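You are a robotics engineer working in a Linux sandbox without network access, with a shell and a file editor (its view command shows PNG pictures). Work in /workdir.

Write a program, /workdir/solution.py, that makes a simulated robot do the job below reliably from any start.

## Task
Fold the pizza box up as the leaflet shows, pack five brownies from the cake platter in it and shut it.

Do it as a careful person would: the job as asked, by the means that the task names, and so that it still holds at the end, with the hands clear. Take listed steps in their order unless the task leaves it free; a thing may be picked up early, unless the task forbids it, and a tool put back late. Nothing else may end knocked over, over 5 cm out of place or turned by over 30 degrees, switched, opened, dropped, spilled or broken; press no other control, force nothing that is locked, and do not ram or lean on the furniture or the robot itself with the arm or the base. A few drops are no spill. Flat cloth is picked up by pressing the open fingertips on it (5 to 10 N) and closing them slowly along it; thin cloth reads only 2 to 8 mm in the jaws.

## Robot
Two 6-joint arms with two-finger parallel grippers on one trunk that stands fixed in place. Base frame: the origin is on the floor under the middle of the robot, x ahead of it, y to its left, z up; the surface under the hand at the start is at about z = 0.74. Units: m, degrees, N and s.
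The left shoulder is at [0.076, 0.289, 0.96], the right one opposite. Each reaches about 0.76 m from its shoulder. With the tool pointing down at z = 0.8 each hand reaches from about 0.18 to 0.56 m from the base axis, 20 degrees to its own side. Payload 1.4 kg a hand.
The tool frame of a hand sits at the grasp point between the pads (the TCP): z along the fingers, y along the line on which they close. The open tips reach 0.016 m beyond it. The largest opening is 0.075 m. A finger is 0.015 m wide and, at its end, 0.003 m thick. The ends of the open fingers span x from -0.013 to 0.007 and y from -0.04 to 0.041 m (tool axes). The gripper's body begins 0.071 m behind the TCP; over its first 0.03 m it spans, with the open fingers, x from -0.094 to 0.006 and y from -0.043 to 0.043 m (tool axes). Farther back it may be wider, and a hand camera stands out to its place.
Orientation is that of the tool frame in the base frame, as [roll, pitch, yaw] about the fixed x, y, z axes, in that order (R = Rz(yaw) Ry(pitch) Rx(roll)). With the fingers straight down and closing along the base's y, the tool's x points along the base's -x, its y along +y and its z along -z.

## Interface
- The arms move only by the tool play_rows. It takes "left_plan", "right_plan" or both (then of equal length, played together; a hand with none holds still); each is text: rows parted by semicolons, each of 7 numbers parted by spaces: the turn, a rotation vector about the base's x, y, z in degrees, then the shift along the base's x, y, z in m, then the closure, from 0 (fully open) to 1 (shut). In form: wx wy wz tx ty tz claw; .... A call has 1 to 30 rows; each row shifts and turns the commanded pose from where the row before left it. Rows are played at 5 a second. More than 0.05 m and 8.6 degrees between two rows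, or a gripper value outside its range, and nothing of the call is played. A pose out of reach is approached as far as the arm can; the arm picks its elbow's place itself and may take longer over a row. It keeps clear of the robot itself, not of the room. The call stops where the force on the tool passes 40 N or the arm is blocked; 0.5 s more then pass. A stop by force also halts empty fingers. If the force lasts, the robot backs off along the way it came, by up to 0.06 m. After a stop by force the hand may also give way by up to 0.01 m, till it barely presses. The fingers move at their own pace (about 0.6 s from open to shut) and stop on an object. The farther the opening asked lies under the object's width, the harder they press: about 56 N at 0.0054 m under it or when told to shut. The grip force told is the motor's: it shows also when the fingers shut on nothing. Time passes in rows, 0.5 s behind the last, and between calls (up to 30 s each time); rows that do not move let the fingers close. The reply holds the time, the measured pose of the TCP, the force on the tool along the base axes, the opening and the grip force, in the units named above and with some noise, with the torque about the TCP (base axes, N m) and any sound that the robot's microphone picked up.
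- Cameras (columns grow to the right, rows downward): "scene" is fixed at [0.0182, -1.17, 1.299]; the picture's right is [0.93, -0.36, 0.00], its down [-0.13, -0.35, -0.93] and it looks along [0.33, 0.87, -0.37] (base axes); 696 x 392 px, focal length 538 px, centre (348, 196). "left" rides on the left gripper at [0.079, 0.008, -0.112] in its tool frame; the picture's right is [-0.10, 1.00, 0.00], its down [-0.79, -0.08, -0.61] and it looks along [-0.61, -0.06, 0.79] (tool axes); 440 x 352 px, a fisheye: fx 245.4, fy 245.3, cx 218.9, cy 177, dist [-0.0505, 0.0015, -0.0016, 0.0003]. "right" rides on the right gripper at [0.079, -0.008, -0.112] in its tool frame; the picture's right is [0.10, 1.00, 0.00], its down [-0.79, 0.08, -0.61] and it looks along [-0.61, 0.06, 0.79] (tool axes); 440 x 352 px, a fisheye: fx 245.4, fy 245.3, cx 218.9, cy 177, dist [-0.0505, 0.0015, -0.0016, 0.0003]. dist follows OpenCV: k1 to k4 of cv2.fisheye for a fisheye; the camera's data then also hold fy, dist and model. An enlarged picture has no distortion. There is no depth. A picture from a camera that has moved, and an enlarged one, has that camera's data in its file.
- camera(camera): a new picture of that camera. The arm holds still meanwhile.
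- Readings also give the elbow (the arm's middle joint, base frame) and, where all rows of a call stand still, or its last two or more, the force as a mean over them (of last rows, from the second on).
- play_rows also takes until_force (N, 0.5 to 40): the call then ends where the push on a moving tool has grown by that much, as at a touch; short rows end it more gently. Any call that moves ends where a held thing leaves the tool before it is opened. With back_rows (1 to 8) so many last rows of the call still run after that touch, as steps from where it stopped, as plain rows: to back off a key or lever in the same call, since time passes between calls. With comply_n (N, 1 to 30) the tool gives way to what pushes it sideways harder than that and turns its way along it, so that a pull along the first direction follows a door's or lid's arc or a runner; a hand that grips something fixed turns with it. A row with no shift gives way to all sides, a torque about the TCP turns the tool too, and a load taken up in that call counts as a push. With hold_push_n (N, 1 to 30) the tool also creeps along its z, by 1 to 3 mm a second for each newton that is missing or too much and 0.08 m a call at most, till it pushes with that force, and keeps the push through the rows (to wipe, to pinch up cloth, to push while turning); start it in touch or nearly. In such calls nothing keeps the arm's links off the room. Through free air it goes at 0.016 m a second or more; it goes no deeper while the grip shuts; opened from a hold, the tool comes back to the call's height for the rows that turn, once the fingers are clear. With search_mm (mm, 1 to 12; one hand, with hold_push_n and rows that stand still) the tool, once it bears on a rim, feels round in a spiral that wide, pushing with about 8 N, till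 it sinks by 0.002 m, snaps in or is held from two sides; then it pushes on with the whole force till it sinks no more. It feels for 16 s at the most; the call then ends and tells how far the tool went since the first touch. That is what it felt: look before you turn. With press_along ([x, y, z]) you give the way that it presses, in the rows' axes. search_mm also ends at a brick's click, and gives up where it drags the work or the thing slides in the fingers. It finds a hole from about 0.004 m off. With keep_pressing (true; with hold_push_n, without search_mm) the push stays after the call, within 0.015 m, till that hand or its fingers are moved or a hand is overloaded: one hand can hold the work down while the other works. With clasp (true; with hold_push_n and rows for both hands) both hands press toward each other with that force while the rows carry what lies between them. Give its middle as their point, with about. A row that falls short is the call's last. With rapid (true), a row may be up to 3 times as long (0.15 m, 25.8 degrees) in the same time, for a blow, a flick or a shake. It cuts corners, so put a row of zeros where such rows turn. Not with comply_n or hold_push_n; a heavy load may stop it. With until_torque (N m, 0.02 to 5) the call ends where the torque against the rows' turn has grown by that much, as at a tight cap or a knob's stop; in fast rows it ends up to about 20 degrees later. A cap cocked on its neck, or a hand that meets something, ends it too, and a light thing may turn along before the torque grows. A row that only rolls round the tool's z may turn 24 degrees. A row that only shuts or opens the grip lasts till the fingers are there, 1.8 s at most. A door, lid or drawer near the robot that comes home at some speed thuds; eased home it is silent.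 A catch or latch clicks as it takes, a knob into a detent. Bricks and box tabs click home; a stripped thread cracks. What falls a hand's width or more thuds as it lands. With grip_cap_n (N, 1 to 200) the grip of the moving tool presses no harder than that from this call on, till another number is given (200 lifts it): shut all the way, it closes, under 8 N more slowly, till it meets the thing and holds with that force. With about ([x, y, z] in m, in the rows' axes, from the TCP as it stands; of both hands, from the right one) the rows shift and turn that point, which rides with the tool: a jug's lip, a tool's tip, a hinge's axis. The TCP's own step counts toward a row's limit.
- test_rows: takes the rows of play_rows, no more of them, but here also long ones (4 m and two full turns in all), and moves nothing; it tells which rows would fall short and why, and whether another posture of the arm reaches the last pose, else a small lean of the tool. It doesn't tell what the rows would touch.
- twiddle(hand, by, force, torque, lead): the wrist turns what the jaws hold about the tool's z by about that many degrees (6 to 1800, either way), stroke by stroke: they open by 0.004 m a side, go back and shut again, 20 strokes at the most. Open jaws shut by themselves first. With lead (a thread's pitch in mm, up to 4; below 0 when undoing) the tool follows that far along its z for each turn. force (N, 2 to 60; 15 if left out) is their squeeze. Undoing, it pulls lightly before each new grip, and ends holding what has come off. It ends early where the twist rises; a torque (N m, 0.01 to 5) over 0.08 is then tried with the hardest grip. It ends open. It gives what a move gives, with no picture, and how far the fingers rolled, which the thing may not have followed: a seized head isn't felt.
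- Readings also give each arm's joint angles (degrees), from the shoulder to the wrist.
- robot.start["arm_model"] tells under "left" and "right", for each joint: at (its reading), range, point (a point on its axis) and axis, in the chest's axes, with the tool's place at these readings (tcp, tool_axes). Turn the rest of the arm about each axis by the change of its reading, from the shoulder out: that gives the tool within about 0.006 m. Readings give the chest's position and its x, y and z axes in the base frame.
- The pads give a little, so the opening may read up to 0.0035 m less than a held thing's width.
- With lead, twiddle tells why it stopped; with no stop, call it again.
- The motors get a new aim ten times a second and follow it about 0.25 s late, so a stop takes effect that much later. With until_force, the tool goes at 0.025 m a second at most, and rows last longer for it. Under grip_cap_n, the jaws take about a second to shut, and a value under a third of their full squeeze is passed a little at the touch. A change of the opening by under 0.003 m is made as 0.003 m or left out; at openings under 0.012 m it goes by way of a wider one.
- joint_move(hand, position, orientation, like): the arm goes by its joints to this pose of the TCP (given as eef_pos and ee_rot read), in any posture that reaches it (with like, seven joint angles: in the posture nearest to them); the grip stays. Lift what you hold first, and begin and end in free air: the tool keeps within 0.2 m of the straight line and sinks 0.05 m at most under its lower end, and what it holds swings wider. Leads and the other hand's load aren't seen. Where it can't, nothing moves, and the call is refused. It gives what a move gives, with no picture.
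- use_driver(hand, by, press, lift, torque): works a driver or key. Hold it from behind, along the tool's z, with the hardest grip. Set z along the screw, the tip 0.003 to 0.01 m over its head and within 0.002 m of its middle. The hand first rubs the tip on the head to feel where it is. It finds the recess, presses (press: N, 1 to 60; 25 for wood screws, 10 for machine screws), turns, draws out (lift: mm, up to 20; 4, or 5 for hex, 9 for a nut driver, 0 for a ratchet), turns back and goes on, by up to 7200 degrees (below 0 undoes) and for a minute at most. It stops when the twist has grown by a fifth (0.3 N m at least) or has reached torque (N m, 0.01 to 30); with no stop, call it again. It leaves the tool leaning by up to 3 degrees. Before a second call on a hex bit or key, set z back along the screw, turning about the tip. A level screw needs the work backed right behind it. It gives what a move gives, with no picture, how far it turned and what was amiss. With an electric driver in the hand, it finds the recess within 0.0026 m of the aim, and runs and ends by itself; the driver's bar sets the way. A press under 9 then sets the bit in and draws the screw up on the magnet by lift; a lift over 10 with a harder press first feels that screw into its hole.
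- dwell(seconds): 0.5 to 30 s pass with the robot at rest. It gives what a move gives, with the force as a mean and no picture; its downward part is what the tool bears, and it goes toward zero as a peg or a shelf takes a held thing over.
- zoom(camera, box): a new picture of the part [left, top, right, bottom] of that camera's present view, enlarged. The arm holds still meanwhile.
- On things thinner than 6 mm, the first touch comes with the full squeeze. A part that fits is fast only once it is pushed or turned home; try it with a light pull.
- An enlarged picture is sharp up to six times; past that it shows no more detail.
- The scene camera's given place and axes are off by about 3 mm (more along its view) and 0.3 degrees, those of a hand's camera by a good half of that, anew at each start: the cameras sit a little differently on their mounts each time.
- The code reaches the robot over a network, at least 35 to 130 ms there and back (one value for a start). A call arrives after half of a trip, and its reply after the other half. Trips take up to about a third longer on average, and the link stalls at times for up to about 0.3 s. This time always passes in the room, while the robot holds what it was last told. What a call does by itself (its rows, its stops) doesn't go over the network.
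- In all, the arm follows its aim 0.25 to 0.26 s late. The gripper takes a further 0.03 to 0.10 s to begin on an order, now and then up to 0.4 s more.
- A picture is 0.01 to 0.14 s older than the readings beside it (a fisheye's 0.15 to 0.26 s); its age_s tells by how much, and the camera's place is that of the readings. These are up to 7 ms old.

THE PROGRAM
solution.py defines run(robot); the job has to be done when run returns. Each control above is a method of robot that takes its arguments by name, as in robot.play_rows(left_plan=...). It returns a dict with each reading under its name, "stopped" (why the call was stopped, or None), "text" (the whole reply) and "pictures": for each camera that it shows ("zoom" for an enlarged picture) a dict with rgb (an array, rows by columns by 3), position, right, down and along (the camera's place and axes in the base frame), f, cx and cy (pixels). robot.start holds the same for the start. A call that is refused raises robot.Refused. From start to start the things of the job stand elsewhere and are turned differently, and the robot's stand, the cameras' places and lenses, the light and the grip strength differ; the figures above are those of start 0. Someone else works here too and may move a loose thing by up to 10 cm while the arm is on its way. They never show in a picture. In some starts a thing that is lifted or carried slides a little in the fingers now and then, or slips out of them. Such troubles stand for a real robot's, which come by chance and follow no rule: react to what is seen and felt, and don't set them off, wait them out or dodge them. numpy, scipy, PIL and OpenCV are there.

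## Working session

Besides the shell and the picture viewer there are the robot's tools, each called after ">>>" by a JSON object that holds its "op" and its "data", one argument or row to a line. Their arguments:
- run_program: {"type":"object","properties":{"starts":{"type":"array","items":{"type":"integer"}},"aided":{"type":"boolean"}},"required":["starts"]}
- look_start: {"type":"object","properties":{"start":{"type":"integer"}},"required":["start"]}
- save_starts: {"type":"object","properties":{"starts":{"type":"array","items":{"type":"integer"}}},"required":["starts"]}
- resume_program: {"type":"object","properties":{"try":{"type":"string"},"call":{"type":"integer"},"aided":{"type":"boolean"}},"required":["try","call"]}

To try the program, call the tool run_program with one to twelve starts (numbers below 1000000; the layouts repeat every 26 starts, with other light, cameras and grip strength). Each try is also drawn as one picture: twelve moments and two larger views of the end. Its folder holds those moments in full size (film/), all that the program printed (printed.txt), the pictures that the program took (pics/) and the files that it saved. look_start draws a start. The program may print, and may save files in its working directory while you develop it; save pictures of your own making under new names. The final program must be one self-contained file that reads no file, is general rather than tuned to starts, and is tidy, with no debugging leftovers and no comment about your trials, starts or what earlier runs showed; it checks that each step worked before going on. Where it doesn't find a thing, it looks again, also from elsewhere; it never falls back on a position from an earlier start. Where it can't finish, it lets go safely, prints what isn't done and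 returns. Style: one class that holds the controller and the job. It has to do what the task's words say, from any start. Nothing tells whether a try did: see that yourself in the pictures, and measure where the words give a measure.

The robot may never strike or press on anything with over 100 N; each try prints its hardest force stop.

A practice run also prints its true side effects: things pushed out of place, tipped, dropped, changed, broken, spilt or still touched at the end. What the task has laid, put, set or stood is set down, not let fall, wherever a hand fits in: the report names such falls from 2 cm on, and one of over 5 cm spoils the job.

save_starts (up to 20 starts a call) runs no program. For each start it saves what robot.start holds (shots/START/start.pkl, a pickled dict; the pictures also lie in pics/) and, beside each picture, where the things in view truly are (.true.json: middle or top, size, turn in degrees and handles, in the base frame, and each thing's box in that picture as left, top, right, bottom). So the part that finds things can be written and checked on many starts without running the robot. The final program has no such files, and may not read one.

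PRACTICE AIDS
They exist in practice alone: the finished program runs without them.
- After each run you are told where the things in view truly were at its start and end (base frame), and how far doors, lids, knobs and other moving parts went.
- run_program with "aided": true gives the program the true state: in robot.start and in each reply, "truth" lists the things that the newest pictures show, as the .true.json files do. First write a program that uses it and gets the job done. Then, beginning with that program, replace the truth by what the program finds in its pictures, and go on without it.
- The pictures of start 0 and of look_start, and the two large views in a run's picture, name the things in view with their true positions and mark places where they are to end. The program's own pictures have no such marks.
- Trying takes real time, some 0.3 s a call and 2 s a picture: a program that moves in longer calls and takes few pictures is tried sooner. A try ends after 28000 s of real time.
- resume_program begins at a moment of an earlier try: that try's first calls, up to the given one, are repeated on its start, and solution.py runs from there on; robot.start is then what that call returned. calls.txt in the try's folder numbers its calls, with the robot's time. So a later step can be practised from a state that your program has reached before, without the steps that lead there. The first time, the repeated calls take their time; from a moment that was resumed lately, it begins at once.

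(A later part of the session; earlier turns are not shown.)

```bash
cd /workdir; cat src/a_head.py
```

```text
"""Fold a pizza box from its flat blank, pack five brownies in it and shut it.

Frames: "base" is the robot's frame. The "box" frame sits on the table under the middle of the box's floor,
with X across the box (away from the robot), Y toward its front wall and Z up. Lengths are in m, forces in N,
angles in degrees except in the arm's joints and in the estimator's state, which are in radians.
"""
import re
from collections import namedtuple
from functools import partial
from itertools import product

import cv2
import numpy as np
from scipy.ndimage import center_of_mass, map_coordinates
from scipy.spatial.transform import Rotation

HANDS = ('left', 'right')
OTHER = {'left': 'right', 'right': 'left'}
SIDE = {'left': 1, 'right': -1}
EYE = X, Y, Z = np.eye(3)
SKEW = np.cross(EYE, EYE[:, None]).reshape(3, 9)
TABLE = 0.74
CARD = 0.003
OPEN = 0.075
TIP = np.array([-0.001, 0, 0.016])      # between the fingers' ends, in the tool frame
NONE = np.zeros(3)


# ---------------------------------------------------------------- rotations

def vec(*values):
    return np.array(values, float)


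def spin(rotvec):
    """Rotation matrix of a rotation vector in radians. Like the functions of the arms, it also takes stacks."""
    angle = np.sqrt(np.square(rotvec).sum(-1))[..., None, None] + 1e-12
    skew = (rotvec @ SKEW).reshape(*angle.shape[:-2], 3, 3) / angle
    return EYE + np.sin(angle) * skew + (1 - np.cos(angle)) * (skew @ skew)


def turn(axis, degrees):
    return spin(np.radians(degrees)[..., None] * axis)


def apply(matrix, vector):
    return (matrix @ vector[..., None])[..., 0]


def undo(matrix):
    return np.swapaxes(matrix, -1, -2)


def cross(a, b):
    a, b = np.asarray(a), np.asarray(b)
    return a[..., [1, 2, 0]] * b[..., [2, 0, 1]] - a[..., [2, 0, 1]] * b[..., [1, 2, 0]]


def rotvec_of(matrix):
    return Rotation.from_matrix(matrix).as_rotvec()


def cos(degrees):
    return np.cos(np.radians(degrees))


def sin(degrees):
    return np.sin(np.radians(degrees))


def attitude(yaw=0, pitch=0, roll=0):
    """Tool pointing down. At yaw 0 it closes along Y, with its camera toward -X; pitch swings the tips to +X."""
    return turn(Z, yaw) @ turn(Y, -pitch) @ turn(X, roll) @ np.diag([-1.0, 1.0, -1.0])


# ---------------------------------------------------------------- the arms

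UPPER_ARM, FOREARM, WRIST, ELBOW_BEND = 0.264, 0.25224, 0.074, np.radians(13.76)
WRIST_TO_TCP = vec(0.044, 0, 0.1663)
JOINT_RANGE = np.radians([[-148, 148], [-88, 118], [2, 175], [-88, 88], [-88, 88], [-118, 118]])
STIFFNESS = vec(80, 80, 80, 10, 10, 10)                    # of the motors, N m / rad
BORNE = np.triu(np.ones((6, 6))) * vec(0, 1.5, 1.0, 0.45, 0.4, 0.8)      # the links' masses that each joint bears
FLEX = 0.07                                                # of the links, as a share of the motors' give
MOST_STRAIN = 0.084                                        # a command farther from the tool counts as a blocked arm
FRICTION_LAG = np.radians([0.23, 0.6, 0.36, 0.28, 0.35, 0.28])
# The robot keeps the commanded hand (these points of it, in the tool frame) away from a ledge of its trunk.
HULL = np.array([[x, side * y, z] for side in (-1, 1) for x, y, z in (
    (0.004, 0.04, 0.012), (0.004, 0.05, -0.03), (-0.035, 0.054, -0.029), (-0.093, 0.06, -0.063), (0.004, 0.061, -0.058),
    (-0.092, 0.023, -0.095), (0.004, 0.035, -0.104), (0.042, 0.003, -0.135), (0.097, 0.002, -0.124), (-0.052, 0.036, -0.203))])
LEDGE = vec(0, 0, 0.8295), vec(0.144, 1, 0.0255)           # its middle and half size
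COLUMN = vec(0, 0, -0.03), vec(0.05, 0.06, 0.09)           # the same for the foot of each arm, from its root
POLE = vec(-0.055, 0)                                      # an upright between the arms
LEDGE_GAP = 0.024


def outside(points, middle, half):
    """How far points are from a box."""
    x, y, z = (np.abs(points[..., k] - middle[..., k]) - half[..., k] for k in range(3))
    return np.sqrt(sum(np.maximum(part, 0) ** 2 for part in (x, y, z))) + np.minimum(np.maximum(np.maximum(x, y), z), 0)


def finger_faces(width):
    """The wedge that holds both fingers, in the tool frame: outward normals and their distances."""
    normals = np.array([[0, 0, 1], [1, 0, 0], [-1, 0, 0.6], [0, 1, 0.2], [0, -1, 0.2], [0, 0, -1]])
    lengths = np.linalg.norm(normals, axis=1)
    return normals / lengths[:, None], vec(0.016, 0.007, 0.0196, width / 2 + 0.0062, width / 2 + 0.0062, 0.071) / lengths


def forward(root, q):
    """TCP position and orientation, Jacobian, the joints' torque from the arm's weight, and spots on the forearm."""
    q = np.moveaxis(q, -1, 0)[..., None]
    swing = spin(q[0] * Z)
    outward, across, up = swing[..., 0], swing[..., 1], swing[..., 2]
    shoulder = root + 0.02 * outward
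    elbow = shoulder + UPPER_ARM * (np.sin(q[1]) * outward + np.cos(q[1]) * Z)
    slope = q[1] + q[2] - ELBOW_BEND
    wrist = elbow + FOREARM * (np.sin(slope) * outward + np.cos(slope) * Z)
    link = swing @ spin((q[1] + q[2] + q[3]) * Y)
    centre = wrist + WRIST * link[..., 2]
    tool = link @ spin(q[4] * X) @ spin(q[5] * Z)
    tcp = centre + tool @ WRIST_TO_TCP
    points = np.stack([shoulder - 0.02 * outward, shoulder, elbow, wrist, centre, centre], -2)
    axes = np.stack([up, across, across, across, link[..., 0], tool[..., 2]], -2)
    jacobian = undo(np.concatenate([cross(axes, tcp[..., None, :] - points), axes], -1))
    middles = np.stack([shoulder, (shoulder + elbow) / 2, (elbow + wrist) / 2, centre, centre, (centre + tcp) / 2], -2)
    moments = BORNE @ middles - BORNE.sum(1)[:, None] * points
    forearm = np.stack([wrist + share * (elbow - wrist) for share in (0, 0.2, 0.44)], -2)
    return tcp, tool, jacobian, (cross(moments, -9.8 * Z) * axes).sum(-1), forearm


def inverse(root, tcp, tool):
    """Joint angles for a TCP pose, and how many m of reach are to spare."""
    x, y, z = np.moveaxis(tcp - tool @ WRIST_TO_TCP - root, -1, 0)
    swing = np.arctan2(y, x)
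    local = spin(-swing[..., None] * Z) @ tool
    pitch = np.arctan2(local[..., 0, 2], local[..., 2, 2]) % (2 * np.pi)
    out, up = np.hypot(x, y) - 0.02 - WRIST * np.sin(pitch), z - WRIST * np.cos(pitch)
    bend = np.arccos(np.clip((out ** 2 + up ** 2 - UPPER_ARM ** 2 - FOREARM ** 2) / (2 * UPPER_ARM * FOREARM), -1, 1))
    shoulder = np.arctan2(out, up) - np.arctan2(FOREARM * np.sin(bend), UPPER_ARM + FOREARM * np.cos(bend))
    elbow = bend + ELBOW_BEND
    q = np.stack([swing, shoulder, elbow, pitch - shoulder - elbow, -np.arcsin(np.clip(local[..., 1, 2], -1, 1)),
                  np.arctan2(local[..., 1, 0], local[..., 1, 1])], -1)
    return q, UPPER_ARM + FOREARM - np.hypot(out, up)


# ---------------------------------------------------------------- the blank

Panel = namedtuple('Panel', 'parent hinge outward outline')


def make_panels():
    """The blank's panels as it lies flat, parents before their children."""
    def both(*half):
        return list(half) + [(-x, y) for x, y in half[::-1]]

    panels = {
        'floor': (None, (0, 0), (0, 1), both((0.0964, 0.1015), (0.0964, -0.1015))),
        'front wall': ('floor', (0, 0.1015), (0, 1), both((0.098, 0.1525), (0.098, 0.1015))),
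        'wall top': ('front wall', (0, 0.1525), (0, 1), both((0.094, 0.1593), (0.094, 0.1525))),
        'inner wall': ('wall top', (0, 0.1593), (0, 1), both(
            (0.035, 0.2075), (0.037, 0.2105), (0.07, 0.2105), (0.072, 0.2075), (0.094, 0.2075), (0.094, 0.1593))),
        'back wall': ('floor', (0, -0.1015), (0, -1), both((0.097, -0.1015), (0.097, -0.1525))),
        'lid': ('back wall', (0, -0.1525), (0, -1), both((0.0935, -0.1525), (0.0935, -0.3457))),
        'flap': ('lid', (0, -0.3457), (0, -1), both((0.088, -0.3457), (0.076, -0.3887))),
    }
    for side, k in (('far', 1), ('near', -1)):
        for name, parent, hinge, outward, outline in (
                ('side', 'floor', (0.0964, 0), (1, 0),
                 [(0.0964, 0.099), (0.148, 0.099), (0.148, -0.099), (0.0964, -0.099)]),
                ('front ear', side + ' side', (0.123, 0.098), (0, 1),
                 [(0.0995, 0.098), (0.0995, 0.1597), (0.136, 0.1597), (0.146, 0.14), (0.146, 0.098)]),
                ('back ear', side + ' side', (0.123, -0.098), (0, -1),
                 [(0.0995, -0.098), (0.0995, -0.157), (0.136, -0.157), (0.146, -0.137), (0.146, -0.098)]),
                ('wing', 'lid', (0.092, -0.265), (1, 0),
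                 [(0.092, -0.159), (0.101, -0.1605), (0.109, -0.1655), (0.118, -0.1745), (0.1275, -0.1885),
                  (0.1355, -0.205), (0.1355, -0.322), (0.092, -0.34)])):
            panels[side + ' ' + name] = (parent, (k * hinge[0], hinge[1]), (k * outward[0], outward[1]),
                                         [(k * x, y) for x, y in outline])
    return {name: Panel(parent, vec(*hinge, 0), vec(*outward, 0), np.c_[outline, np.zeros(len(outline))])
            for name, (parent, hinge, outward, outline) in panels.items()}


def make_rim(spacing=0.005):
    """Points along all the panels' edges: panel number, place, direction along and out of the edge."""
    rim = []
    for number, panel in enumerate(PANELS.values()):
        corners = panel.outline
        sense = np.sign(cross(corners, np.roll(corners, -1, 0)).sum())
        for a, b in zip(corners, np.roll(corners, -1, 0)):
            length = np.linalg.norm(b - a)
            count, along = int(length / spacing), (b - a) / length
            rim += [(number, a + (b - a) * (i + 0.5) / count, along, sense * cross(along, Z)) for i in range(count)]
    return [np.array(column) for column in zip(*rim)]


def make_stencils():
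    """Each panel's shape on a grid of 1 mm, with the flat blank's origin at (400, 400)."""
    stencils = np.zeros((len(PANELS), 800, 800), np.uint8)
    for stencil, panel in zip(stencils, PANELS.values()):
        cv2.fillPoly(stencil, [np.round(panel.outline[:, :2] * 1000 + 400).astype(np.int32)], 1)
    return stencils.astype(bool)


def hangs_on(name, hinge):
    return name is not None and (name == hinge or hangs_on(PANELS[name].parent, hinge))


PANELS = make_panels()
NAMES = list(PANELS)
HINGES = NAMES[1:]
SIDES = ('far side', 'near side')
EARS = ('far back ear', 'near back ear', 'far front ear', 'near front ear')
BREADTH = {'far side': 0.0516, 'near side': 0.0516, 'inner wall': 0.0482}      # from a crease to the blank's edge
WALL = ('front wall', 'wall top', 'inner wall')
EAR_PUSH = {'back': 164, 'front': 124}                     # how far the ears are pushed; they spring back about half way
# The roll of the front wall, in steps: a fingertip's y and z, the tool's lean, the opening, the push and the lift that it
# takes, and which finger it is. Lengths are in mm.
COME = (222, 60, 40, 0), (220, 10, 40, 0)
HOOK = ((218, 3, 40, 0), (218, 3, 40, 0, 0, -2), (217, 3, 40, 0, 0, -2), (214, 3, 40, 0, 1, -1), (198, 5, 40, 0, 2.5),
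        (187, 24, 20, 0, 2.5), (172, 40, -3, 0, 2, -0.5), (154, 54, -15, 0, 2, -0.5), (135, 62, -20, 0, 2, -1),
        (118, 65, -20, 0, 2, -1.3))
DUCK = (150, 58, -15, 0), (185, 38, 15, 0), (192, 12, 40, 0), (170, 6, 45, 0)
RAISE = ((146, 5, 45, 0), (140, 13, 45, 0, 0.3, 0.9), (133, 26, 45, 0, 2.6, 3), (122, 36, 45, 0, 3.5, 2),
         (107, 41, 45, 0, 4, 0.3))
SHIFT = (152, 40, 45, 0), (160, 64, 45, 40)
OVER = (135, 68, 45, 55, 1), (108, 76, 45, 55, 2), (82, 76, 45, 55, 2.5, -0.2)
PRESS = (75, 54, 25, 55, -2, -17),
HOLD = (107, 36, 25, 42, 0, -17, 1), (103, 36, 25, 42, 9, -9, 1)
EASE = (103, 36, 45, 42, 9, -3.5, 1),
FOLD = (103, 36, 25, 42, 9, -4, 1), (103, 29, -2, 34, 8, -9, 1)
DESCEND = (64, 19, 7, 28, -1.2, -2.6),
WIPES = (20, -2, 20), (13, -5, 27), (30, -4, 27)           # the grip, the lean and the press that seat the inner wall
LEAVE = (85, 30, 0, 27), (85, 100, 0, 27)
MOVED_BY = np.array([[hangs_on(name, hinge) for hinge in HINGES] for name in NAMES])
RIM_PANEL, RIM_POINT, RIM_ALONG, RIM_OUT = make_rim()
STENCILS = make_stencils()


def fold_blank(angles):
    """Rotation and shift that take each panel from the flat blank into the box frame, for hinge angles in rad."""
    turns, shifts = [np.eye(3)], [CARD / 2 * Z]
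    for name, angle in zip(HINGES, angles):
        panel = PANELS[name]
        parent = NAMES.index(panel.parent)
        local = spin(angle * cross(panel.outward, Z))
        turns.append(turns[parent] @ local)
        shifts.append(shifts[parent] + turns[parent] @ (panel.hinge - local @ panel.hinge))
    return np.array(turns), np.array(shifts)


def cast(shape, origin, rays):
    """How far along each ray the first panel is met, in units of the ray's length; inf where there is none."""
    nearest = np.full(len(rays), np.inf)
    for stencil, rotation, shift in zip(STENCILS, *shape):
        start, way = (origin - shift) @ rotation, rays @ rotation
        reach = -start[2] / np.where(np.abs(way[:, 2]) < 1e-9, 1e-9, way[:, 2])
        cell = np.clip((start[:2] + reach[:, None] * way[:, :2]) * 1000 + 400.5, 0, 799).astype(int)
        nearest = np.where(stencil[cell[:, 1], cell[:, 0]] & (reach > 0), np.minimum(nearest, reach), nearest)
    return nearest


def outline_from(shape, eye):
    """The edge points that are seen from eye: panel number, place, direction along the edge, and whether the
    surroundings rather than more card lie behind them."""
    turns, shifts = shape[0][RIM_PANEL], shape[1][RIM_PANEL]
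    point, along, out = (np.einsum('nij,nj->ni', turns, v) for v in (RIM_POINT, RIM_ALONG, RIM_OUT))
    point, normal = point + shifts, turns[:, :, 2]
    aside = cross(along, point - eye)
    aside *= (np.where((aside * out).sum(1) < 0, -1, 1) / np.linalg.norm(aside, axis=1))[:, None]
    distance = np.linalg.norm(point - eye, axis=1)
    margin = (0.001 + distance * 0.012)[:, None] * aside
    outside, inside = (cast(shape, eye, point + k * margin - eye) for k in (1, -1))
    gap = 0.012 / distance
    seen = (outside > 1 + gap) & (inside > 1 - gap) & np.isfinite(inside)
    point = point + CARD / 2 * np.sign((aside * normal).sum(1))[:, None] * normal
    return RIM_PANEL[seen], point[seen], aside[seen], along[seen], np.isinf(outside[seen])


# ---------------------------------------------------------------- pictures

def project(picture, points):
    """Pixels of points that are given in the axes of a fisheye camera."""
    radius = np.hypot(points[..., 0], points[..., 1]) + 1e-12
    angle = np.arctan2(radius, points[..., 2])
    scale = angle * np.polyval([*picture['dist'][::-1], 1], angle ** 2) / radius
    return np.stack([picture['f'] * points[..., 0] * scale + picture['cx'],
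                     picture['fy'] * points[..., 1] * scale + picture['cy']], -1)


def sample(image, pixels):
    return map_coordinates(image, [pixels[..., 1], pixels[..., 0]], order=1, cval=0)


def colour_planes(rgb):
    """Red minus blue, the same as a share of both, and brightness."""
    smooth = cv2.GaussianBlur(rgb.astype(np.float32), (0, 0), 0.7)
    red, blue = smooth[..., 0], smooth[..., 2]
    return red - blue, (red - blue) / (red + blue + 8), smooth.max(2)


def find_edges(planes, pixels, normals, reach):
    """Look along each normal for the step from card to its surroundings: offset, found, and open to view."""
    steps = np.arange(-reach - 3, reach + 3.01, 0.5)
    lines = pixels[:, None] + steps[:, None] * normals[:, None]
    tint, warmth, light = (sample(plane, lines) for plane in planes)
    drop = tint[:, 4:-8] - tint[:, 8:-4]
    valid = (warmth[:, :-12] > 0.14) & (warmth[:, 12:] < 0.12) & (light[:, 12:] > DARK)
    best = (drop * valid * (1 - 0.3 * np.abs(steps[6:-6]) / reach)).argmax(1)
    rows, inner = np.arange(len(best)), np.clip(best, 1, drop.shape[1] - 2)
    before, peak, after = (drop[rows, inner + k] for k in (-1, 0, 1))
    offset = steps[inner + 6] + 0.5 * np.clip(0.5 * (before - after) / np.minimum(before - 2 * peak + after, -1e-3), -1, 1)
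    middle = len(steps) // 2
    clear = (light[:, middle + 6] > DARK) & ((light[:, middle - 6] > DARK) | (warmth[:, middle - 6] > 0.14))
    return offset, valid[rows, inner] & (peak > 10) & (best == inner), clear


def find_fingertip(planes, pixel):
    """Apex of the dark finger that ends near pixel, or None unless it stands out against card all round."""
    left, top = np.round(pixel).astype(int) - 14
    _, warmth, light = (cv2.resize(plane[top:top + 28, left:left + 28], None, fx=4, fy=4) for plane in planes)
    ground, finger = np.median(light[:16]), np.percentile(light[-16:], 10)
    dark = light < (ground + finger) / 2
    if ground < finger + 60 or dark[:16].any() or np.mean(warmth[~dark] > 0.14) < 0.93:
        return None
    labels = cv2.connectedComponents(dark.astype(np.uint8))[1]
    rows, columns = np.nonzero(labels == np.bincount(labels[dark]).argmax())
    return vec(left + (columns[rows < rows.min() + 4].mean() + 0.5) / 4 - 0.5, top + rows.min() / 4 - 0.5)


def find_cake(rgb):
    """Where a picture shows a brownie's top, which is redder than card."""
    red, green, blue = np.moveaxis(cv2.GaussianBlur(rgb.astype(np.float32), (0, 0), 1), -1, 0)
    return ((red - blue > 0.14 * (red + blue)) & (green - blue < 0.44 * (red - blue)) & (red > 70)).astype(np.float32)


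def find_squares(mask, side):
    """Squares of this side in a mask: row, column, turn in degrees, and how well each stands out (1 at the best)."""
    half = side
    inside = np.abs(np.indices((2 * half + 1,) * 2) - half).max(0) / (side / 2)
    template = (np.clip((1 - inside) * side / 2 + 0.5, 0, 1) * 2 - (inside < 1.3)).astype(np.float32) / side ** 2
    yaws = np.arange(-42, 46, 3)
    scores = np.array([cv2.filter2D(mask, -1, cv2.warpAffine(template, cv2.getRotationMatrix2D((half, half), float(yaw), 1),
                                                             template.shape)) for yaw in yaws])
    best, found = scores.max(0), []
    while best.max() > 0.45:
        row, column = np.unravel_index(best.argmax(), best.shape)
        peak = np.maximum(best - best.max() + 0.04, 0) * (np.abs(np.indices(best.shape).T - (row, column)).max(-1).T < side / 3)
        found.append((*center_of_mass(peak), yaws[scores[:, row, column].argmax()], best.max()))
        cv2.circle(best, (int(column), int(row)), int(0.85 * side), 0, -1)
    return np.reshape(found, (-1, 4))


DARK = 75
BROWNIE = vec(0.048, 0.048, 0.02)
PLATTER = 0.007                     # how high the brownies lie on it
WORK_DEPTH = 0.35                   # of the free strip of table in front of the platter

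# The estimator's state. Per arm: joint offsets, sag per N m, shift of its root, shift and turn of its camera.
ARM = {'left': slice(0, 21), 'right': slice(21, 42)}
ARM_SPREAD = np.r_[np.radians([2, 2, 2, 4, 3, 3]), 0, 0.002, 0.002, 0.008, 0.008, 0.004, [0.006] * 3, [0.002] * 3, [0.004] * 3]
BOX = slice(42, 45)                 # x, y and yaw of the box frame
FOLDS = slice(45, 59)               # the hinges' angles
WOBBLE = slice(59, 65)              # what the arm's model misses in a single picture
TILT = 65                           # how far the box is tipped on its front edge
WOBBLE_SPREAD = np.r_[[0.001] * 3, [0.004] * 3]
```

```bash
cd /workdir; cat src/b_see.py src/c_move.py
```

```text
class GiveUp(Exception):
    """The job cannot be carried on."""


Way = namedtuple('Way', 'tcp tool width wrench')                # a waypoint: true pose, opening, push on the world
Choice = namedtuple('Choice', 'cost hand phases')               # one way to do a step; phases() gives lists of waypoints


def stack(ways):
    return Way(*map(np.array, zip(*ways)))


def lifted(way, height):
    """The same pose, so much higher and touching nothing."""
    return way._replace(tcp=way.tcp + height * Z, wrench=0 * way.wrench)


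class PizzaBoxJob:
    """Estimates where the box and the hands truly are, moves the soft arms, and does the job."""

    def __init__(self, robot):
        self.robot, self.reading = robot, robot.start
        self.root = {hand: vec(0.06, y, 0) + robot.start['chest position'] for hand, y in zip(HANDS, (0.3, -0.3))}
        self.state = np.zeros(TILT + 1)
        self.state[BOX] = 0.4, 0, 0
        self.spread = np.diag(np.r_[ARM_SPREAD, ARM_SPREAD, 0.2, 0.2, 0.5, [0.003] * len(HINGES), WOBBLE_SPREAD, 0] ** 2)
        self.sighted, self.loose, self.clicks, self.holding = set(), [], 0, False
        self.table_edge = self.platter_edge = None
        self.lag, self.shy = {hand: np.zeros(6) for hand in HANDS}, dict.fromkeys(HANDS, 0.003)
        self.aim, self.command, self.joints, self.grey, self.bracing = {}, {}, {}, {}, set()
        for hand in HANDS:
            self.rebase(hand, self.width(hand), stopped=True)

    # ------------------------------------------------------------ where things are

    def width(self, hand):
        return self.reading[hand + '_grip_width']

    def read_pose(self, hand):
        return (np.array(self.reading[hand + '_eef_pos']),
                Rotation.from_euler('xyz', self.reading[hand + '_ee_rot'], degrees=True).as_matrix())

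    def true_pose(self, hand, state=None, loaded=False):
        """The TCP's pose in the base frame, with the arm's errors taken out of the reading."""
        errors = (self.state if state is None else state)[ARM[hand]]
        q = inverse(self.root[hand], *self.read_pose(hand))[0]
        jacobian, weight = forward(self.root[hand], q)[2:4]
        q = q + errors[:6] + errors[6:12] * weight
        if loaded:
            q = q + FLEX * jacobian.T @ np.r_[self.reading[hand + '_contact_force'], self.reading[hand + '_ft_torque']] / STIFFNESS
        return forward(self.root[hand] + errors[12:15], q)[:2]

    def box_frame(self, state=None):
        x, y, yaw, tilt = (self.state if state is None else state)[np.r_[BOX, TILT]]
        level = spin(yaw * Z)
        axes = level @ spin(-tilt * X)
        return vec(x, y, TABLE) + (level - axes) @ (0.103 * Y), axes

    def in_box(self, hand, tip):
        """Where a point of the tool is in the box frame, and the tool's orientation there."""
        tcp, tool = self.true_pose(hand, loaded=True)
        origin, axes = self.box_frame()
        return (tcp + tool @ tip - origin) @ axes, axes.T @ tool

    def angle(self, hinge):
        return np.degrees(self.state[FOLDS][HINGES.index(hinge)])

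    def doubt(self, hinge):
        index = FOLDS.start + HINGES.index(hinge)
        return np.degrees(np.sqrt(self.spread[index, index]))

    def reset(self, index, value, spread):
        """Put a fresh guess in the place of a part of the state."""
        index = np.atleast_1d(np.arange(len(self.state))[index])
        self.state[index] = value
        self.spread[index, :] = self.spread[:, index] = 0
        self.spread[index, index] = np.square(spread)

    def expect(self, hinge, degrees, spread):
        self.reset(FOLDS.start + HINGES.index(hinge), np.radians(degrees), np.radians(spread))

    def disturb(self, shift=0.006, degrees=2):
        """The box has been touched and may have slid by about so much."""
        self.spread[BOX, BOX] += np.diag(vec(shift, shift, np.radians(degrees)) ** 2)
        self.spread[FOLDS, FOLDS] += np.diag(np.radians(1.5 * (self.state[FOLDS] > 0.1)) ** 2)

    def mount(self, hand, picture, state):
        """The camera's place and axes in the tool frame."""
        tcp, tool = self.read_pose(hand)
        errors = state[ARM[hand]]
        axes = tool.T @ np.stack([picture['right'], picture['down'], picture['along']], 1)
        return (picture['position'] - tcp) @ tool + errors[15:18], spin(errors[18:21]) @ axes

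    def eye(self, hand, picture, state):
        """The camera's place and axes in the base frame."""
        tcp, tool = self.true_pose(hand, state, loaded=np.any(self.aim[hand].wrench))
        place, axes = self.mount(hand, picture, state)
        return tcp + tool @ place + state[WOBBLE][:3], spin(state[WOBBLE][3:]) @ tool @ axes

    def eye_in_box(self, hand, picture, state):
        place, axes = self.eye(hand, picture, state)
        origin, box = self.box_frame(state)
        return (place - origin) @ box, box.T @ axes

    def slopes(self, function, state, hand):
        """Derivatives of a function of the state, by the entries that bear on this hand's camera."""
        value = function(state)
        result = np.zeros((len(value), len(state)))
        for index in np.r_[ARM[hand], BOX, WOBBLE, TILT]:
            nudged = state.copy()
            nudged[index] += 1e-5
            result[:, index] = (function(nudged) - value) / 1e-5
        return result

    def solve(self, state, slopes, misses, weights):
        """One step of the iterated Kalman filter: the state and spread that explain the misses at state."""
        information = slopes.T @ (slopes * weights[:, None])
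        spread = np.linalg.solve(np.eye(len(state)) + self.spread @ information, self.spread)
        step = spread @ (slopes.T @ (weights * (misses + slopes @ (state - self.state))))
        return self.state + step, (spread + spread.T) / 2

    def learn_fingertips(self, hand, picture):
        """Calibrate the camera's mount on the two fingertips, if both are seen against the card."""
        tips = np.array([[0.0058, side * (self.width(hand) / 2 + 0.002), 0.0148] for side in (-1, 1)])

        def pixels(state):
            place, axes = self.mount(hand, picture, state)
            return project(picture, (tips - place) @ axes).ravel()

        planes = colour_planes(picture['rgb'])
        found = [find_fingertip(planes, pixel) for pixel in pixels(self.state).reshape(2, 2)]
        if all(pixel is not None for pixel in found):
            misses = np.ravel(found) - pixels(self.state)
            if np.abs(misses).max() < 11:
                self.state, self.spread = self.solve(self.state, self.slopes(pixels, self.state, hand), misses,
                                                     1 / vec(2, 1, 2, 1) ** 2)

    def fit(self, hand, picture, state, reaches):
        """Fit the box's outline to a picture, from a first guess: state, spread, share and count of matches."""
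        planes = colour_planes(picture['rgb'])
        spread = self.spread
        for reach in reaches:
            place, axes = self.eye_in_box(hand, picture, state)
            shape = fold_blank(state[FOLDS])
            panel, point, aside, along, bare = outline_from(shape, place)
            panel, point, aside, along = panel[bare], point[bare], aside[bare], along[bare]
            pixel = project(picture, (point - place) @ axes)
            gradient = np.stack([project(picture, (point + 1e-5 * e - place) @ axes) - pixel for e in np.eye(3)], -1) / 1e-5
            normal = np.einsum('nij,nj->ni', gradient, along)[:, ::-1] * [-1, 1]
            normal *= (np.sign(np.einsum('ni,nij,nj->n', normal, gradient, aside)) / np.linalg.norm(normal, axis=1))[:, None]
            offset, found, clear = find_edges(planes, pixel, normal, reach)
            if found.sum() < 12:
                return state, spread, 0, 0
            pull = np.einsum('ni,nij->nj', normal, gradient)[found]
            panel, point, offset = panel[found], point[found], offset[found]

            def pose(trial):
                moved, turned = self.eye_in_box(hand, picture, trial)
                return np.r_[moved, rotvec_of(turned @ axes.T)]

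            slopes = -np.c_[pull, cross(point - place, pull)] @ self.slopes(pose, state, hand)
            for number, hinge in enumerate(HINGES):
                rotation, shift = shape[0][number + 1], shape[1][number + 1]
                swing = cross(rotation @ cross(PANELS[hinge].outward, Z), point - rotation @ PANELS[hinge].hinge - shift)
                slopes[:, FOLDS.start + number] = (pull * swing).sum(1) * MOVED_BY[panel, number]
            better = state
            for _ in range(3):
                left = offset - slopes @ (better - state)
                weights = 1 / (1 + (left / (reach / 4)) ** 2) / max(1.2, reach / 2) ** 2
                better, spread = self.solve(state, slopes, offset, weights)
            state = better
        matches = np.sum(np.abs(left) < 1.5)
        return state, spread, matches / max(np.sum(clear | found), 1), matches

    def from_above(self, hand, picture, height, corner, size, pitch):
        """The picture as laid on a level plane: rows run along the base's x and columns along its y."""
        place, axes = self.eye(hand, picture, self.state)
        rows, columns = np.indices(size)
        points = np.stack([corner[0] + rows * pitch, corner[1] + columns * pitch, np.full(size, TABLE + height)], -1)
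        pixels = project(picture, (points - place) @ axes).astype(np.float32)
        return cv2.remap(picture['rgb'], pixels[..., 0], pixels[..., 1], cv2.INTER_LINEAR)

    def search(self, hand, picture):
        """Guesses of the state, with the box wherever on the table its shape matches the picture best."""
        pitch, corner, half = 0.005, vec(-0.3, -0.85), 90
        _, warmth, light = colour_planes(self.from_above(hand, picture, CARD, corner, (280, 340), pitch))
        evidence = np.where(warmth > 0.13, 1, np.where(light > DARK, -1, 0)).astype(np.float32)
        eye = self.eye_in_box(hand, picture, self.state)[0]
        grid = np.stack([*(np.indices((2 * half + 1,) * 2) - half) * pitch, np.zeros((2 * half + 1,) * 2)], -1)
        shadow = np.isfinite(cast(fold_blank(self.state[FOLDS]), eye, grid.reshape(-1, 3) - eye))
        shadow = shadow.reshape(grid.shape[:2]).astype(np.float32)
        template = 2 * shadow - cv2.dilate(shadow, np.ones((9, 9)))
        guesses = []
        for yaw in range(-60, 61, 4):
            turned = cv2.warpAffine(template, cv2.getRotationMatrix2D((half, half), yaw, 1), template.shape)
            _, score, _, (column, row) = cv2.minMaxLoc(cv2.matchTemplate(evidence, turned, cv2.TM_CCORR))
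            guesses.append((score, *(corner + (vec(row, column) + half) * pitch), np.radians(yaw)))
        return max(guesses)[1:]

    def scan(self, hand, picture, state, hinge):
        """The state with this hinge at the angle whose silhouette agrees best with the picture."""
        _, warmth, light = colour_planes(picture['rgb'])
        place, axes = self.eye_in_box(hand, picture, state)
        index, moved = FOLDS.start + HINGES.index(hinge), MOVED_BY[RIM_PANEL, HINGES.index(hinge)]
        trials = np.repeat(state[None], 41, 0)
        trials[:, index] = np.maximum(self.state[index] + np.radians(self.doubt(hinge)) * np.linspace(-3, 3, 41), -0.7 * ('ear' in hinge))
        shapes = [fold_blank(trial[FOLDS]) for trial in trials]
        owner, inset = RIM_PANEL[moved][::2], (RIM_POINT - 0.002 * RIM_OUT)[moved][::2]
        rays = np.concatenate([np.einsum('nij,nj->ni', turns[owner], inset) + shifts[owner] for turns, shifts in shapes]) - place
        pixels = project(picture, rays @ axes)
        evidence = np.where(sample(warmth, pixels) > 0.13, 1, np.where(sample(light, pixels) > DARK, -1, 0))
        scores = vec(*(evidence @ np.isfinite(cast(shape, place, rays)) for shape in shapes))
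        return trials[np.argmax(scores - np.linspace(-3, 3, 41) ** 2)]

    def observe(self, hand, picture):
        """Update the estimate from a picture. Tells whether the box was found in it."""
        self.reset(WOBBLE, 0, WOBBLE_SPREAD)
        kept = self.state.copy(), self.spread.copy()
        for anew in (True,) if hand not in self.sighted else (False, True):
            state = self.state.copy()
            if anew:
                state[BOX] = self.search(hand, picture)
                if hand in self.sighted or not self.sighted or np.linalg.norm((state - self.state)[BOX] * [1, 1, 0.3]) > 0.06:
                    self.reset(BOX, state[BOX], vec(0.03, 0.03, 0.1))
            state = self.fit(hand, picture, state, (28, 20, 12, 7) if anew else (14, 8, 5))[0]
            for hinge in HINGES:
                if self.doubt(hinge) > 5:
                    state = self.scan(hand, picture, state, hinge)
            state, spread, share, matches = self.fit(hand, picture, state, (7, 4, 3, 3))
            self.match = share, matches, anew
            if share > 0.6 and matches > 40:
                self.state, self.spread = state, spread
                self.sighted.add(hand)
                return True
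        self.state, self.spread = kept
        return False

    def find_brownies(self, hand, picture, height, near, reach):
        """The brownies that lie so high over the table, within reach (x, y) of a place: x, y, yaw and certainty."""
        pitch, corner = 0.002, near - reach - BROWNIE[0]
        view = self.from_above(hand, picture, height + BROWNIE[2], corner, tuple((2 * (near - corner) / pitch).astype(int)), pitch)
        return find_squares(find_cake(view), round(BROWNIE[0] / pitch)) * [pitch, pitch, 1, 1] + [*corner, 0, 0]

    def snap(self, hand):
        """A picture from a hand's camera, without its colour cast: the gripper's body, at the bottom, is grey."""
        picture = self.robot.camera(camera=hand)['pictures'][hand]
        grey = self.grey.setdefault(hand, picture['rgb'][300:, 170:280].mean((0, 1)))
        return {**picture, 'rgb': np.clip(picture['rgb'] * grey.mean() / grey, 0, 255).astype(np.uint8)}

    def overhead(self, hand, x, y, height, yaw, pitch):
        """Take a hand to a view of the table; y and yaw are given as for the left hand."""
        self.glide(hand, Way(vec(x, y * SIDE[hand], TABLE + height), attitude(yaw * SIDE[hand], pitch), OPEN, np.zeros(6)))

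    def look(self, hand):
        """Find the box from where the hand is, or else from farther off."""
        for view in (None, (0.28, 0.1, 0.22, 0, -6), (0.3, 0.25, 0.23, -40, -3), (0.3, 0, 0.2, -20, 0), (0.4, 0.2, 0.2, -70, 0)):
            if view:
                self.let_go()
                self.overhead(hand, *view)
            picture = self.snap(hand)
            if self.observe(hand, picture):
                return picture
        raise GiveUp('the box is not to be seen')

    # ------------------------------------------------------------ what the arms can reach

    def way(self, point, tool, width, tip=TIP, force=NONE, at=None):
        """A waypoint, given in the box frame: the tool's point tip is there, and pushes with force (or at does)."""
        origin, axes = self.box_frame()
        tool = axes @ tool
        arm, force = np.broadcast_arrays(tool @ (tip if at is None else at), force @ axes.T)
        return Way(origin + point @ axes.T - tool @ tip, tool, width, np.concatenate([force, cross(arm, force)], -1))

    def carried(self, way, place):
        """The waypoint as it would be if the box stood at this place (x, y, yaw)."""
        swing = spin((place[..., 2:] - self.state[BOX][2]) * Z)
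        return Way(place * [1, 1, 0] + TABLE * Z + apply(swing, way.tcp - self.box_frame()[0]), swing @ way.tool, way.width,
                   np.concatenate([apply(swing, way.wrench[..., :3]), apply(swing, way.wrench[..., 3:])], -1))

    def motor_angles(self, hand, way):
        """The joints' readings at a waypoint, how far the command must lie beyond them, and the reach to spare."""
        errors = self.state[ARM[hand]]
        q, spare = inverse(self.root[hand] + errors[12:15], way.tcp, way.tool)
        jacobian, weight = forward(self.root[hand], q)[2:4]
        give = apply(undo(jacobian), way.wrench) / STIFFNESS
        strain = np.linalg.norm(apply(jacobian[..., :3, :], give), axis=-1)
        give = give * (MOST_STRAIN / np.maximum(strain, MOST_STRAIN))[..., None]
        return q - errors[:6] - errors[6:12] * weight + FLEX * give, give, np.minimum(spare - 0.004, 0.4 * (0.125 - strain))

    def margin(self, hand, way):
        """How far a waypoint is within the arm's limits, in degrees of its joints or in mm."""
        q, give, spare = self.motor_angles(hand, way)
        tcp, tool, *_, forearm = forward(self.root[hand], q + give)
        hull = tcp[..., None, :] + HULL @ undo(tool)
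        ledge = (outside(hull, *LEDGE) - LEDGE_GAP - 0.012 * (np.abs(hull[..., 1]) > 0.22)).min(-1)
        ledge = np.minimum(ledge, outside(hull - self.root[hand], *COLUMN).min(-1) - LEDGE_GAP)
        for points, gap in ((hull, 0.046), (forearm, 0.09)):
            ledge = np.minimum(ledge, np.linalg.norm(points[..., :2] - POLE, axis=-1).min(-1) - gap)
        joints = [np.minimum(a - JOINT_RANGE[:, 0], JOINT_RANGE[:, 1] - a).min(-1) for a in (q, q + give)]
        elbow = np.minimum(q, q + give)[..., 2] - ELBOW_BEND - np.radians(8)
        return np.minimum(1000 * np.minimum(spare, ledge - self.shy[hand]), np.degrees(np.min([elbow, *joints], 0)))

    def leeway(self, way, points):
        """The gap in mm between a hand at a waypoint and points that are given in the box frame."""
        origin, axes = self.box_frame()
        local = (origin + np.r_[points, [-Z]] @ axes.T - way.tcp[..., None, :]) @ way.tool
        body = np.minimum(outside(local, vec(-0.044, 0, -0.13), vec(0.05, 0.06, 0.07)),
                          outside(local, vec(0.05, 0, -0.125), vec(0.05, 0.02, 0.025)))
        local[..., 1] = np.abs(np.abs(local[..., 1]) - np.asarray(way.width)[..., None] / 2)
        normals, distances = finger_faces(0)
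        return 1000 * np.minimum((local @ normals.T - distances).max(-1), body).min(-1)

    # ------------------------------------------------------------ moving the arms

    def rebase(self, hand, width, stopped=False):
        """Take the arm's present pose as the start of its next move. After a stop the robot does so, too."""
        q = inverse(self.root[hand], *self.read_pose(hand))[0]
        lag = 0 * q if stopped else inverse(self.root[hand], *self.command[hand])[0] - q
        self.lag[hand] = np.clip(lag, -2.5 * FRICTION_LAG, 2.5 * FRICTION_LAG)
        self.joints[hand], self.command[hand] = q, forward(self.root[hand], q + self.lag[hand])[:2]
        self.aim[hand] = Way(*self.true_pose(hand), width, np.zeros(6))

    def row_count(self, hand, way, step, by_joints):
        ends = sum(self.motor_angles(hand, stack([self.aim[hand], way]))[:2])
        tcp, tool = forward(self.root[hand], ends)[:2]
        swing = np.abs(ends[1] - ends[0]).max() / 0.23 if by_joints else np.linalg.norm(rotvec_of(tool[1] @ tool[0].T)) / 0.115
        return int(max(np.linalg.norm(tcp[1] - tcp[0]) / step, abs(way.width - self.aim[hand].width) / step, swing)) + 1

    def row(self, hand, way, share, by_joints):
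        """The row that goes on to this share of the leg to a waypoint. It allows for the joints' give and friction."""
        start = self.aim[hand]
        tcp, width, wrench = (start[k] + share * (way[k] - start[k]) for k in (0, 2, 3))
        if by_joints:
            first, last = sum(self.motor_angles(hand, stack([start, way]))[:2])
            q, give = first + (last - first) * (1 - np.cos(np.pi * share) + 2 * share) / 4, 0
        else:
            tool = spin(share * rotvec_of(way.tool @ start.tool.T)) @ start.tool
            q, give, _ = self.motor_angles(hand, Way(tcp, tool, width, wrench))
        lag, change = self.lag[hand], q - self.joints[hand]
        most = np.maximum(FRICTION_LAG, np.abs(lag) - 0.2 * np.abs(change))
        self.lag[hand] = np.clip(lag + 6 * change, -np.where(lag < 0, most, FRICTION_LAG), np.where(lag > 0, most, FRICTION_LAG))
        (from_tcp, from_tool), (tcp, tool) = self.command[hand], forward(self.root[hand], q + give + self.lag[hand])[:2]
        self.joints[hand], self.command[hand] = q, (tcp, tool)
        return np.r_[np.degrees(rotvec_of(tool @ from_tool.T)), tcp - from_tcp, np.clip(1 - width / OPEN, 0, 1)]

    def move(self, plans, step=0.035, still=0, by_joints=False, **options):
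        """Play each hand's waypoints, in step with the other's. Tells whether they were played to their end."""
        rows, legs = [], []
        last = max(map(len, plans.values())) - 1
        for leg in range(last + 1):
            ends = {hand: ways[min(leg, len(ways) - 1)] for hand, ways in plans.items()}
            count = max(self.row_count(hand, end, step, by_joints) for hand, end in ends.items())
            easing = [count - 0.25] * bool(still and leg == last)
            for share in np.r_[1:count, easing, count] / count:
                row = np.array([self.row(hand, end, share, by_joints) for hand, end in ends.items()])
                size = max(np.linalg.norm(row[:, :3], axis=1).max() / 8.5, np.linalg.norm(row[:, 3:6], axis=1).max() / 0.049)
                parts = int(size / (3 if by_joints else 1)) + 1
                rows += [row / ([parts] * 6 + [1])] * parts
                legs += [leg] * parts
            self.aim.update(ends)
        rows = np.array(rows + [rows[-1] * ([0] * 6 + [1])] * still)
        if still:                                          # the fingers answer sooner than the arm
            rows[1:, :, 6] = rows[:-1, :, 6].copy()
        for first in range(0, len(rows), 30):
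            texts = {hand + '_plan': ';'.join(' '.join('%.5f' % value for value in row) for row in rows[first:first + 30, number])
                     for number, hand in enumerate(plans)}
            self.reading = self.robot.play_rows(**texts, **options, **({'rapid': True} if by_joints else {}))
            self.clicks += self.reading['text'].count('click')
            stopped, short = self.reading['stopped'], re.search(r'out of reach[^(]*\(row (\d+)', self.reading['text'])
            if stopped:
                self.recover(plans)
                slipped = re.search(r'row (\d+).*held thing left', stopped)
                leg = legs[min(first + int(slipped.group(1)), len(legs)) - 1] if slipped else None
                return bool(slipped) and self.move({hand: ways[min(leg, len(ways) - 1):] for hand, ways in plans.items()},
                                                   step, still, by_joints, **options)
            if short:
                for number, hand in enumerate(plans):
                    self.take_back(hand, rows[first + int(short.group(1)) - 1:, number])
                return False
        return True

    def take_back(self, hand, rows):
        """Strike from the record of a hand's command the rows that were not played: all but a part of the first."""
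        told = re.search(hand + r' hand out of reach(.*?)short by ([\d.]+) m and ([\d.]+) deg', self.reading['text'])
        lacking = np.hypot(float(told.group(2)), 0.002 * float(told.group(3))) if told else 0
        rows[0] *= lacking / max(np.linalg.norm(rows[0, :6] * np.repeat([0.002, 1], 3)), lacking, 1e-6)
        self.shy[hand] += 0.001 * bool(told and 'meet the robot' in told.group(1))
        (tcp, tool), held = self.command[hand], self.aim[hand]
        for row in rows[::-1]:
            tcp, tool = tcp - row[3:6], spin(-np.radians(row[:3])) @ tool
        self.rebase(hand, held.width)
        self.command[hand], self.aim[hand] = (tcp, tool), self.aim[hand]._replace(wrench=held.wrench)

    def recover(self, moved):
        """After a stop, go on from where the arms are, and press on the box again."""
        for hand in HANDS:
            held = self.aim[hand]
            self.rebase(hand, held.width, stopped=True)
            if hand in self.bracing and hand not in moved:
                self.move({hand: [held._replace(tcp=self.aim[hand].tcp)]})

    def settle(self, plans, tolerance=0.002, **options):
        """Move through free air, and correct the last pose till it is met. Tells whether it nearly is."""
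        for _ in range(3):
            if self.move(plans, still=1, **options):
                for hand, ways in plans.items():
                    self.rebase(hand, ways[-1].width)
            miss = max(np.linalg.norm(self.aim[hand].tcp - ways[-1].tcp) for hand, ways in plans.items())
            if miss < tolerance:
                break
            plans, options = {hand: ways[-1:] for hand, ways in plans.items()}, {}
        return miss < max(tolerance, 0.005)

    def glide(self, hand, way, tolerance=0.02):
        """Travel to a waypoint in free air, over the top of the box. The other hand is parked first, if it is idle."""
        if OTHER[hand] not in self.bracing:
            self.park(OTHER[hand])
        return self.settle({hand: self.over_the_box(hand, way)}, tolerance, step=0.06, by_joints=True)

    def over_the_box(self, hand, way):
        height = TABLE + max(0.045 + self.rim()[:, 2].max(), 0.075)
        return [lifted(end, max(height - end.tcp[2], 0)) for end in (self.aim[hand], way) if end.tcp[2] < height - 0.01] + [way]

    def park(self, hand):
        spot = Way(vec(0.3, 0.45 * SIDE[hand], TABLE + 0.24), attitude(), OPEN, np.zeros(6))
        if np.linalg.norm(self.aim[hand].tcp - spot.tcp) > 0.03:
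            self.settle({hand: self.over_the_box(hand, spot)}, 0.03, step=0.06, by_joints=True)
```

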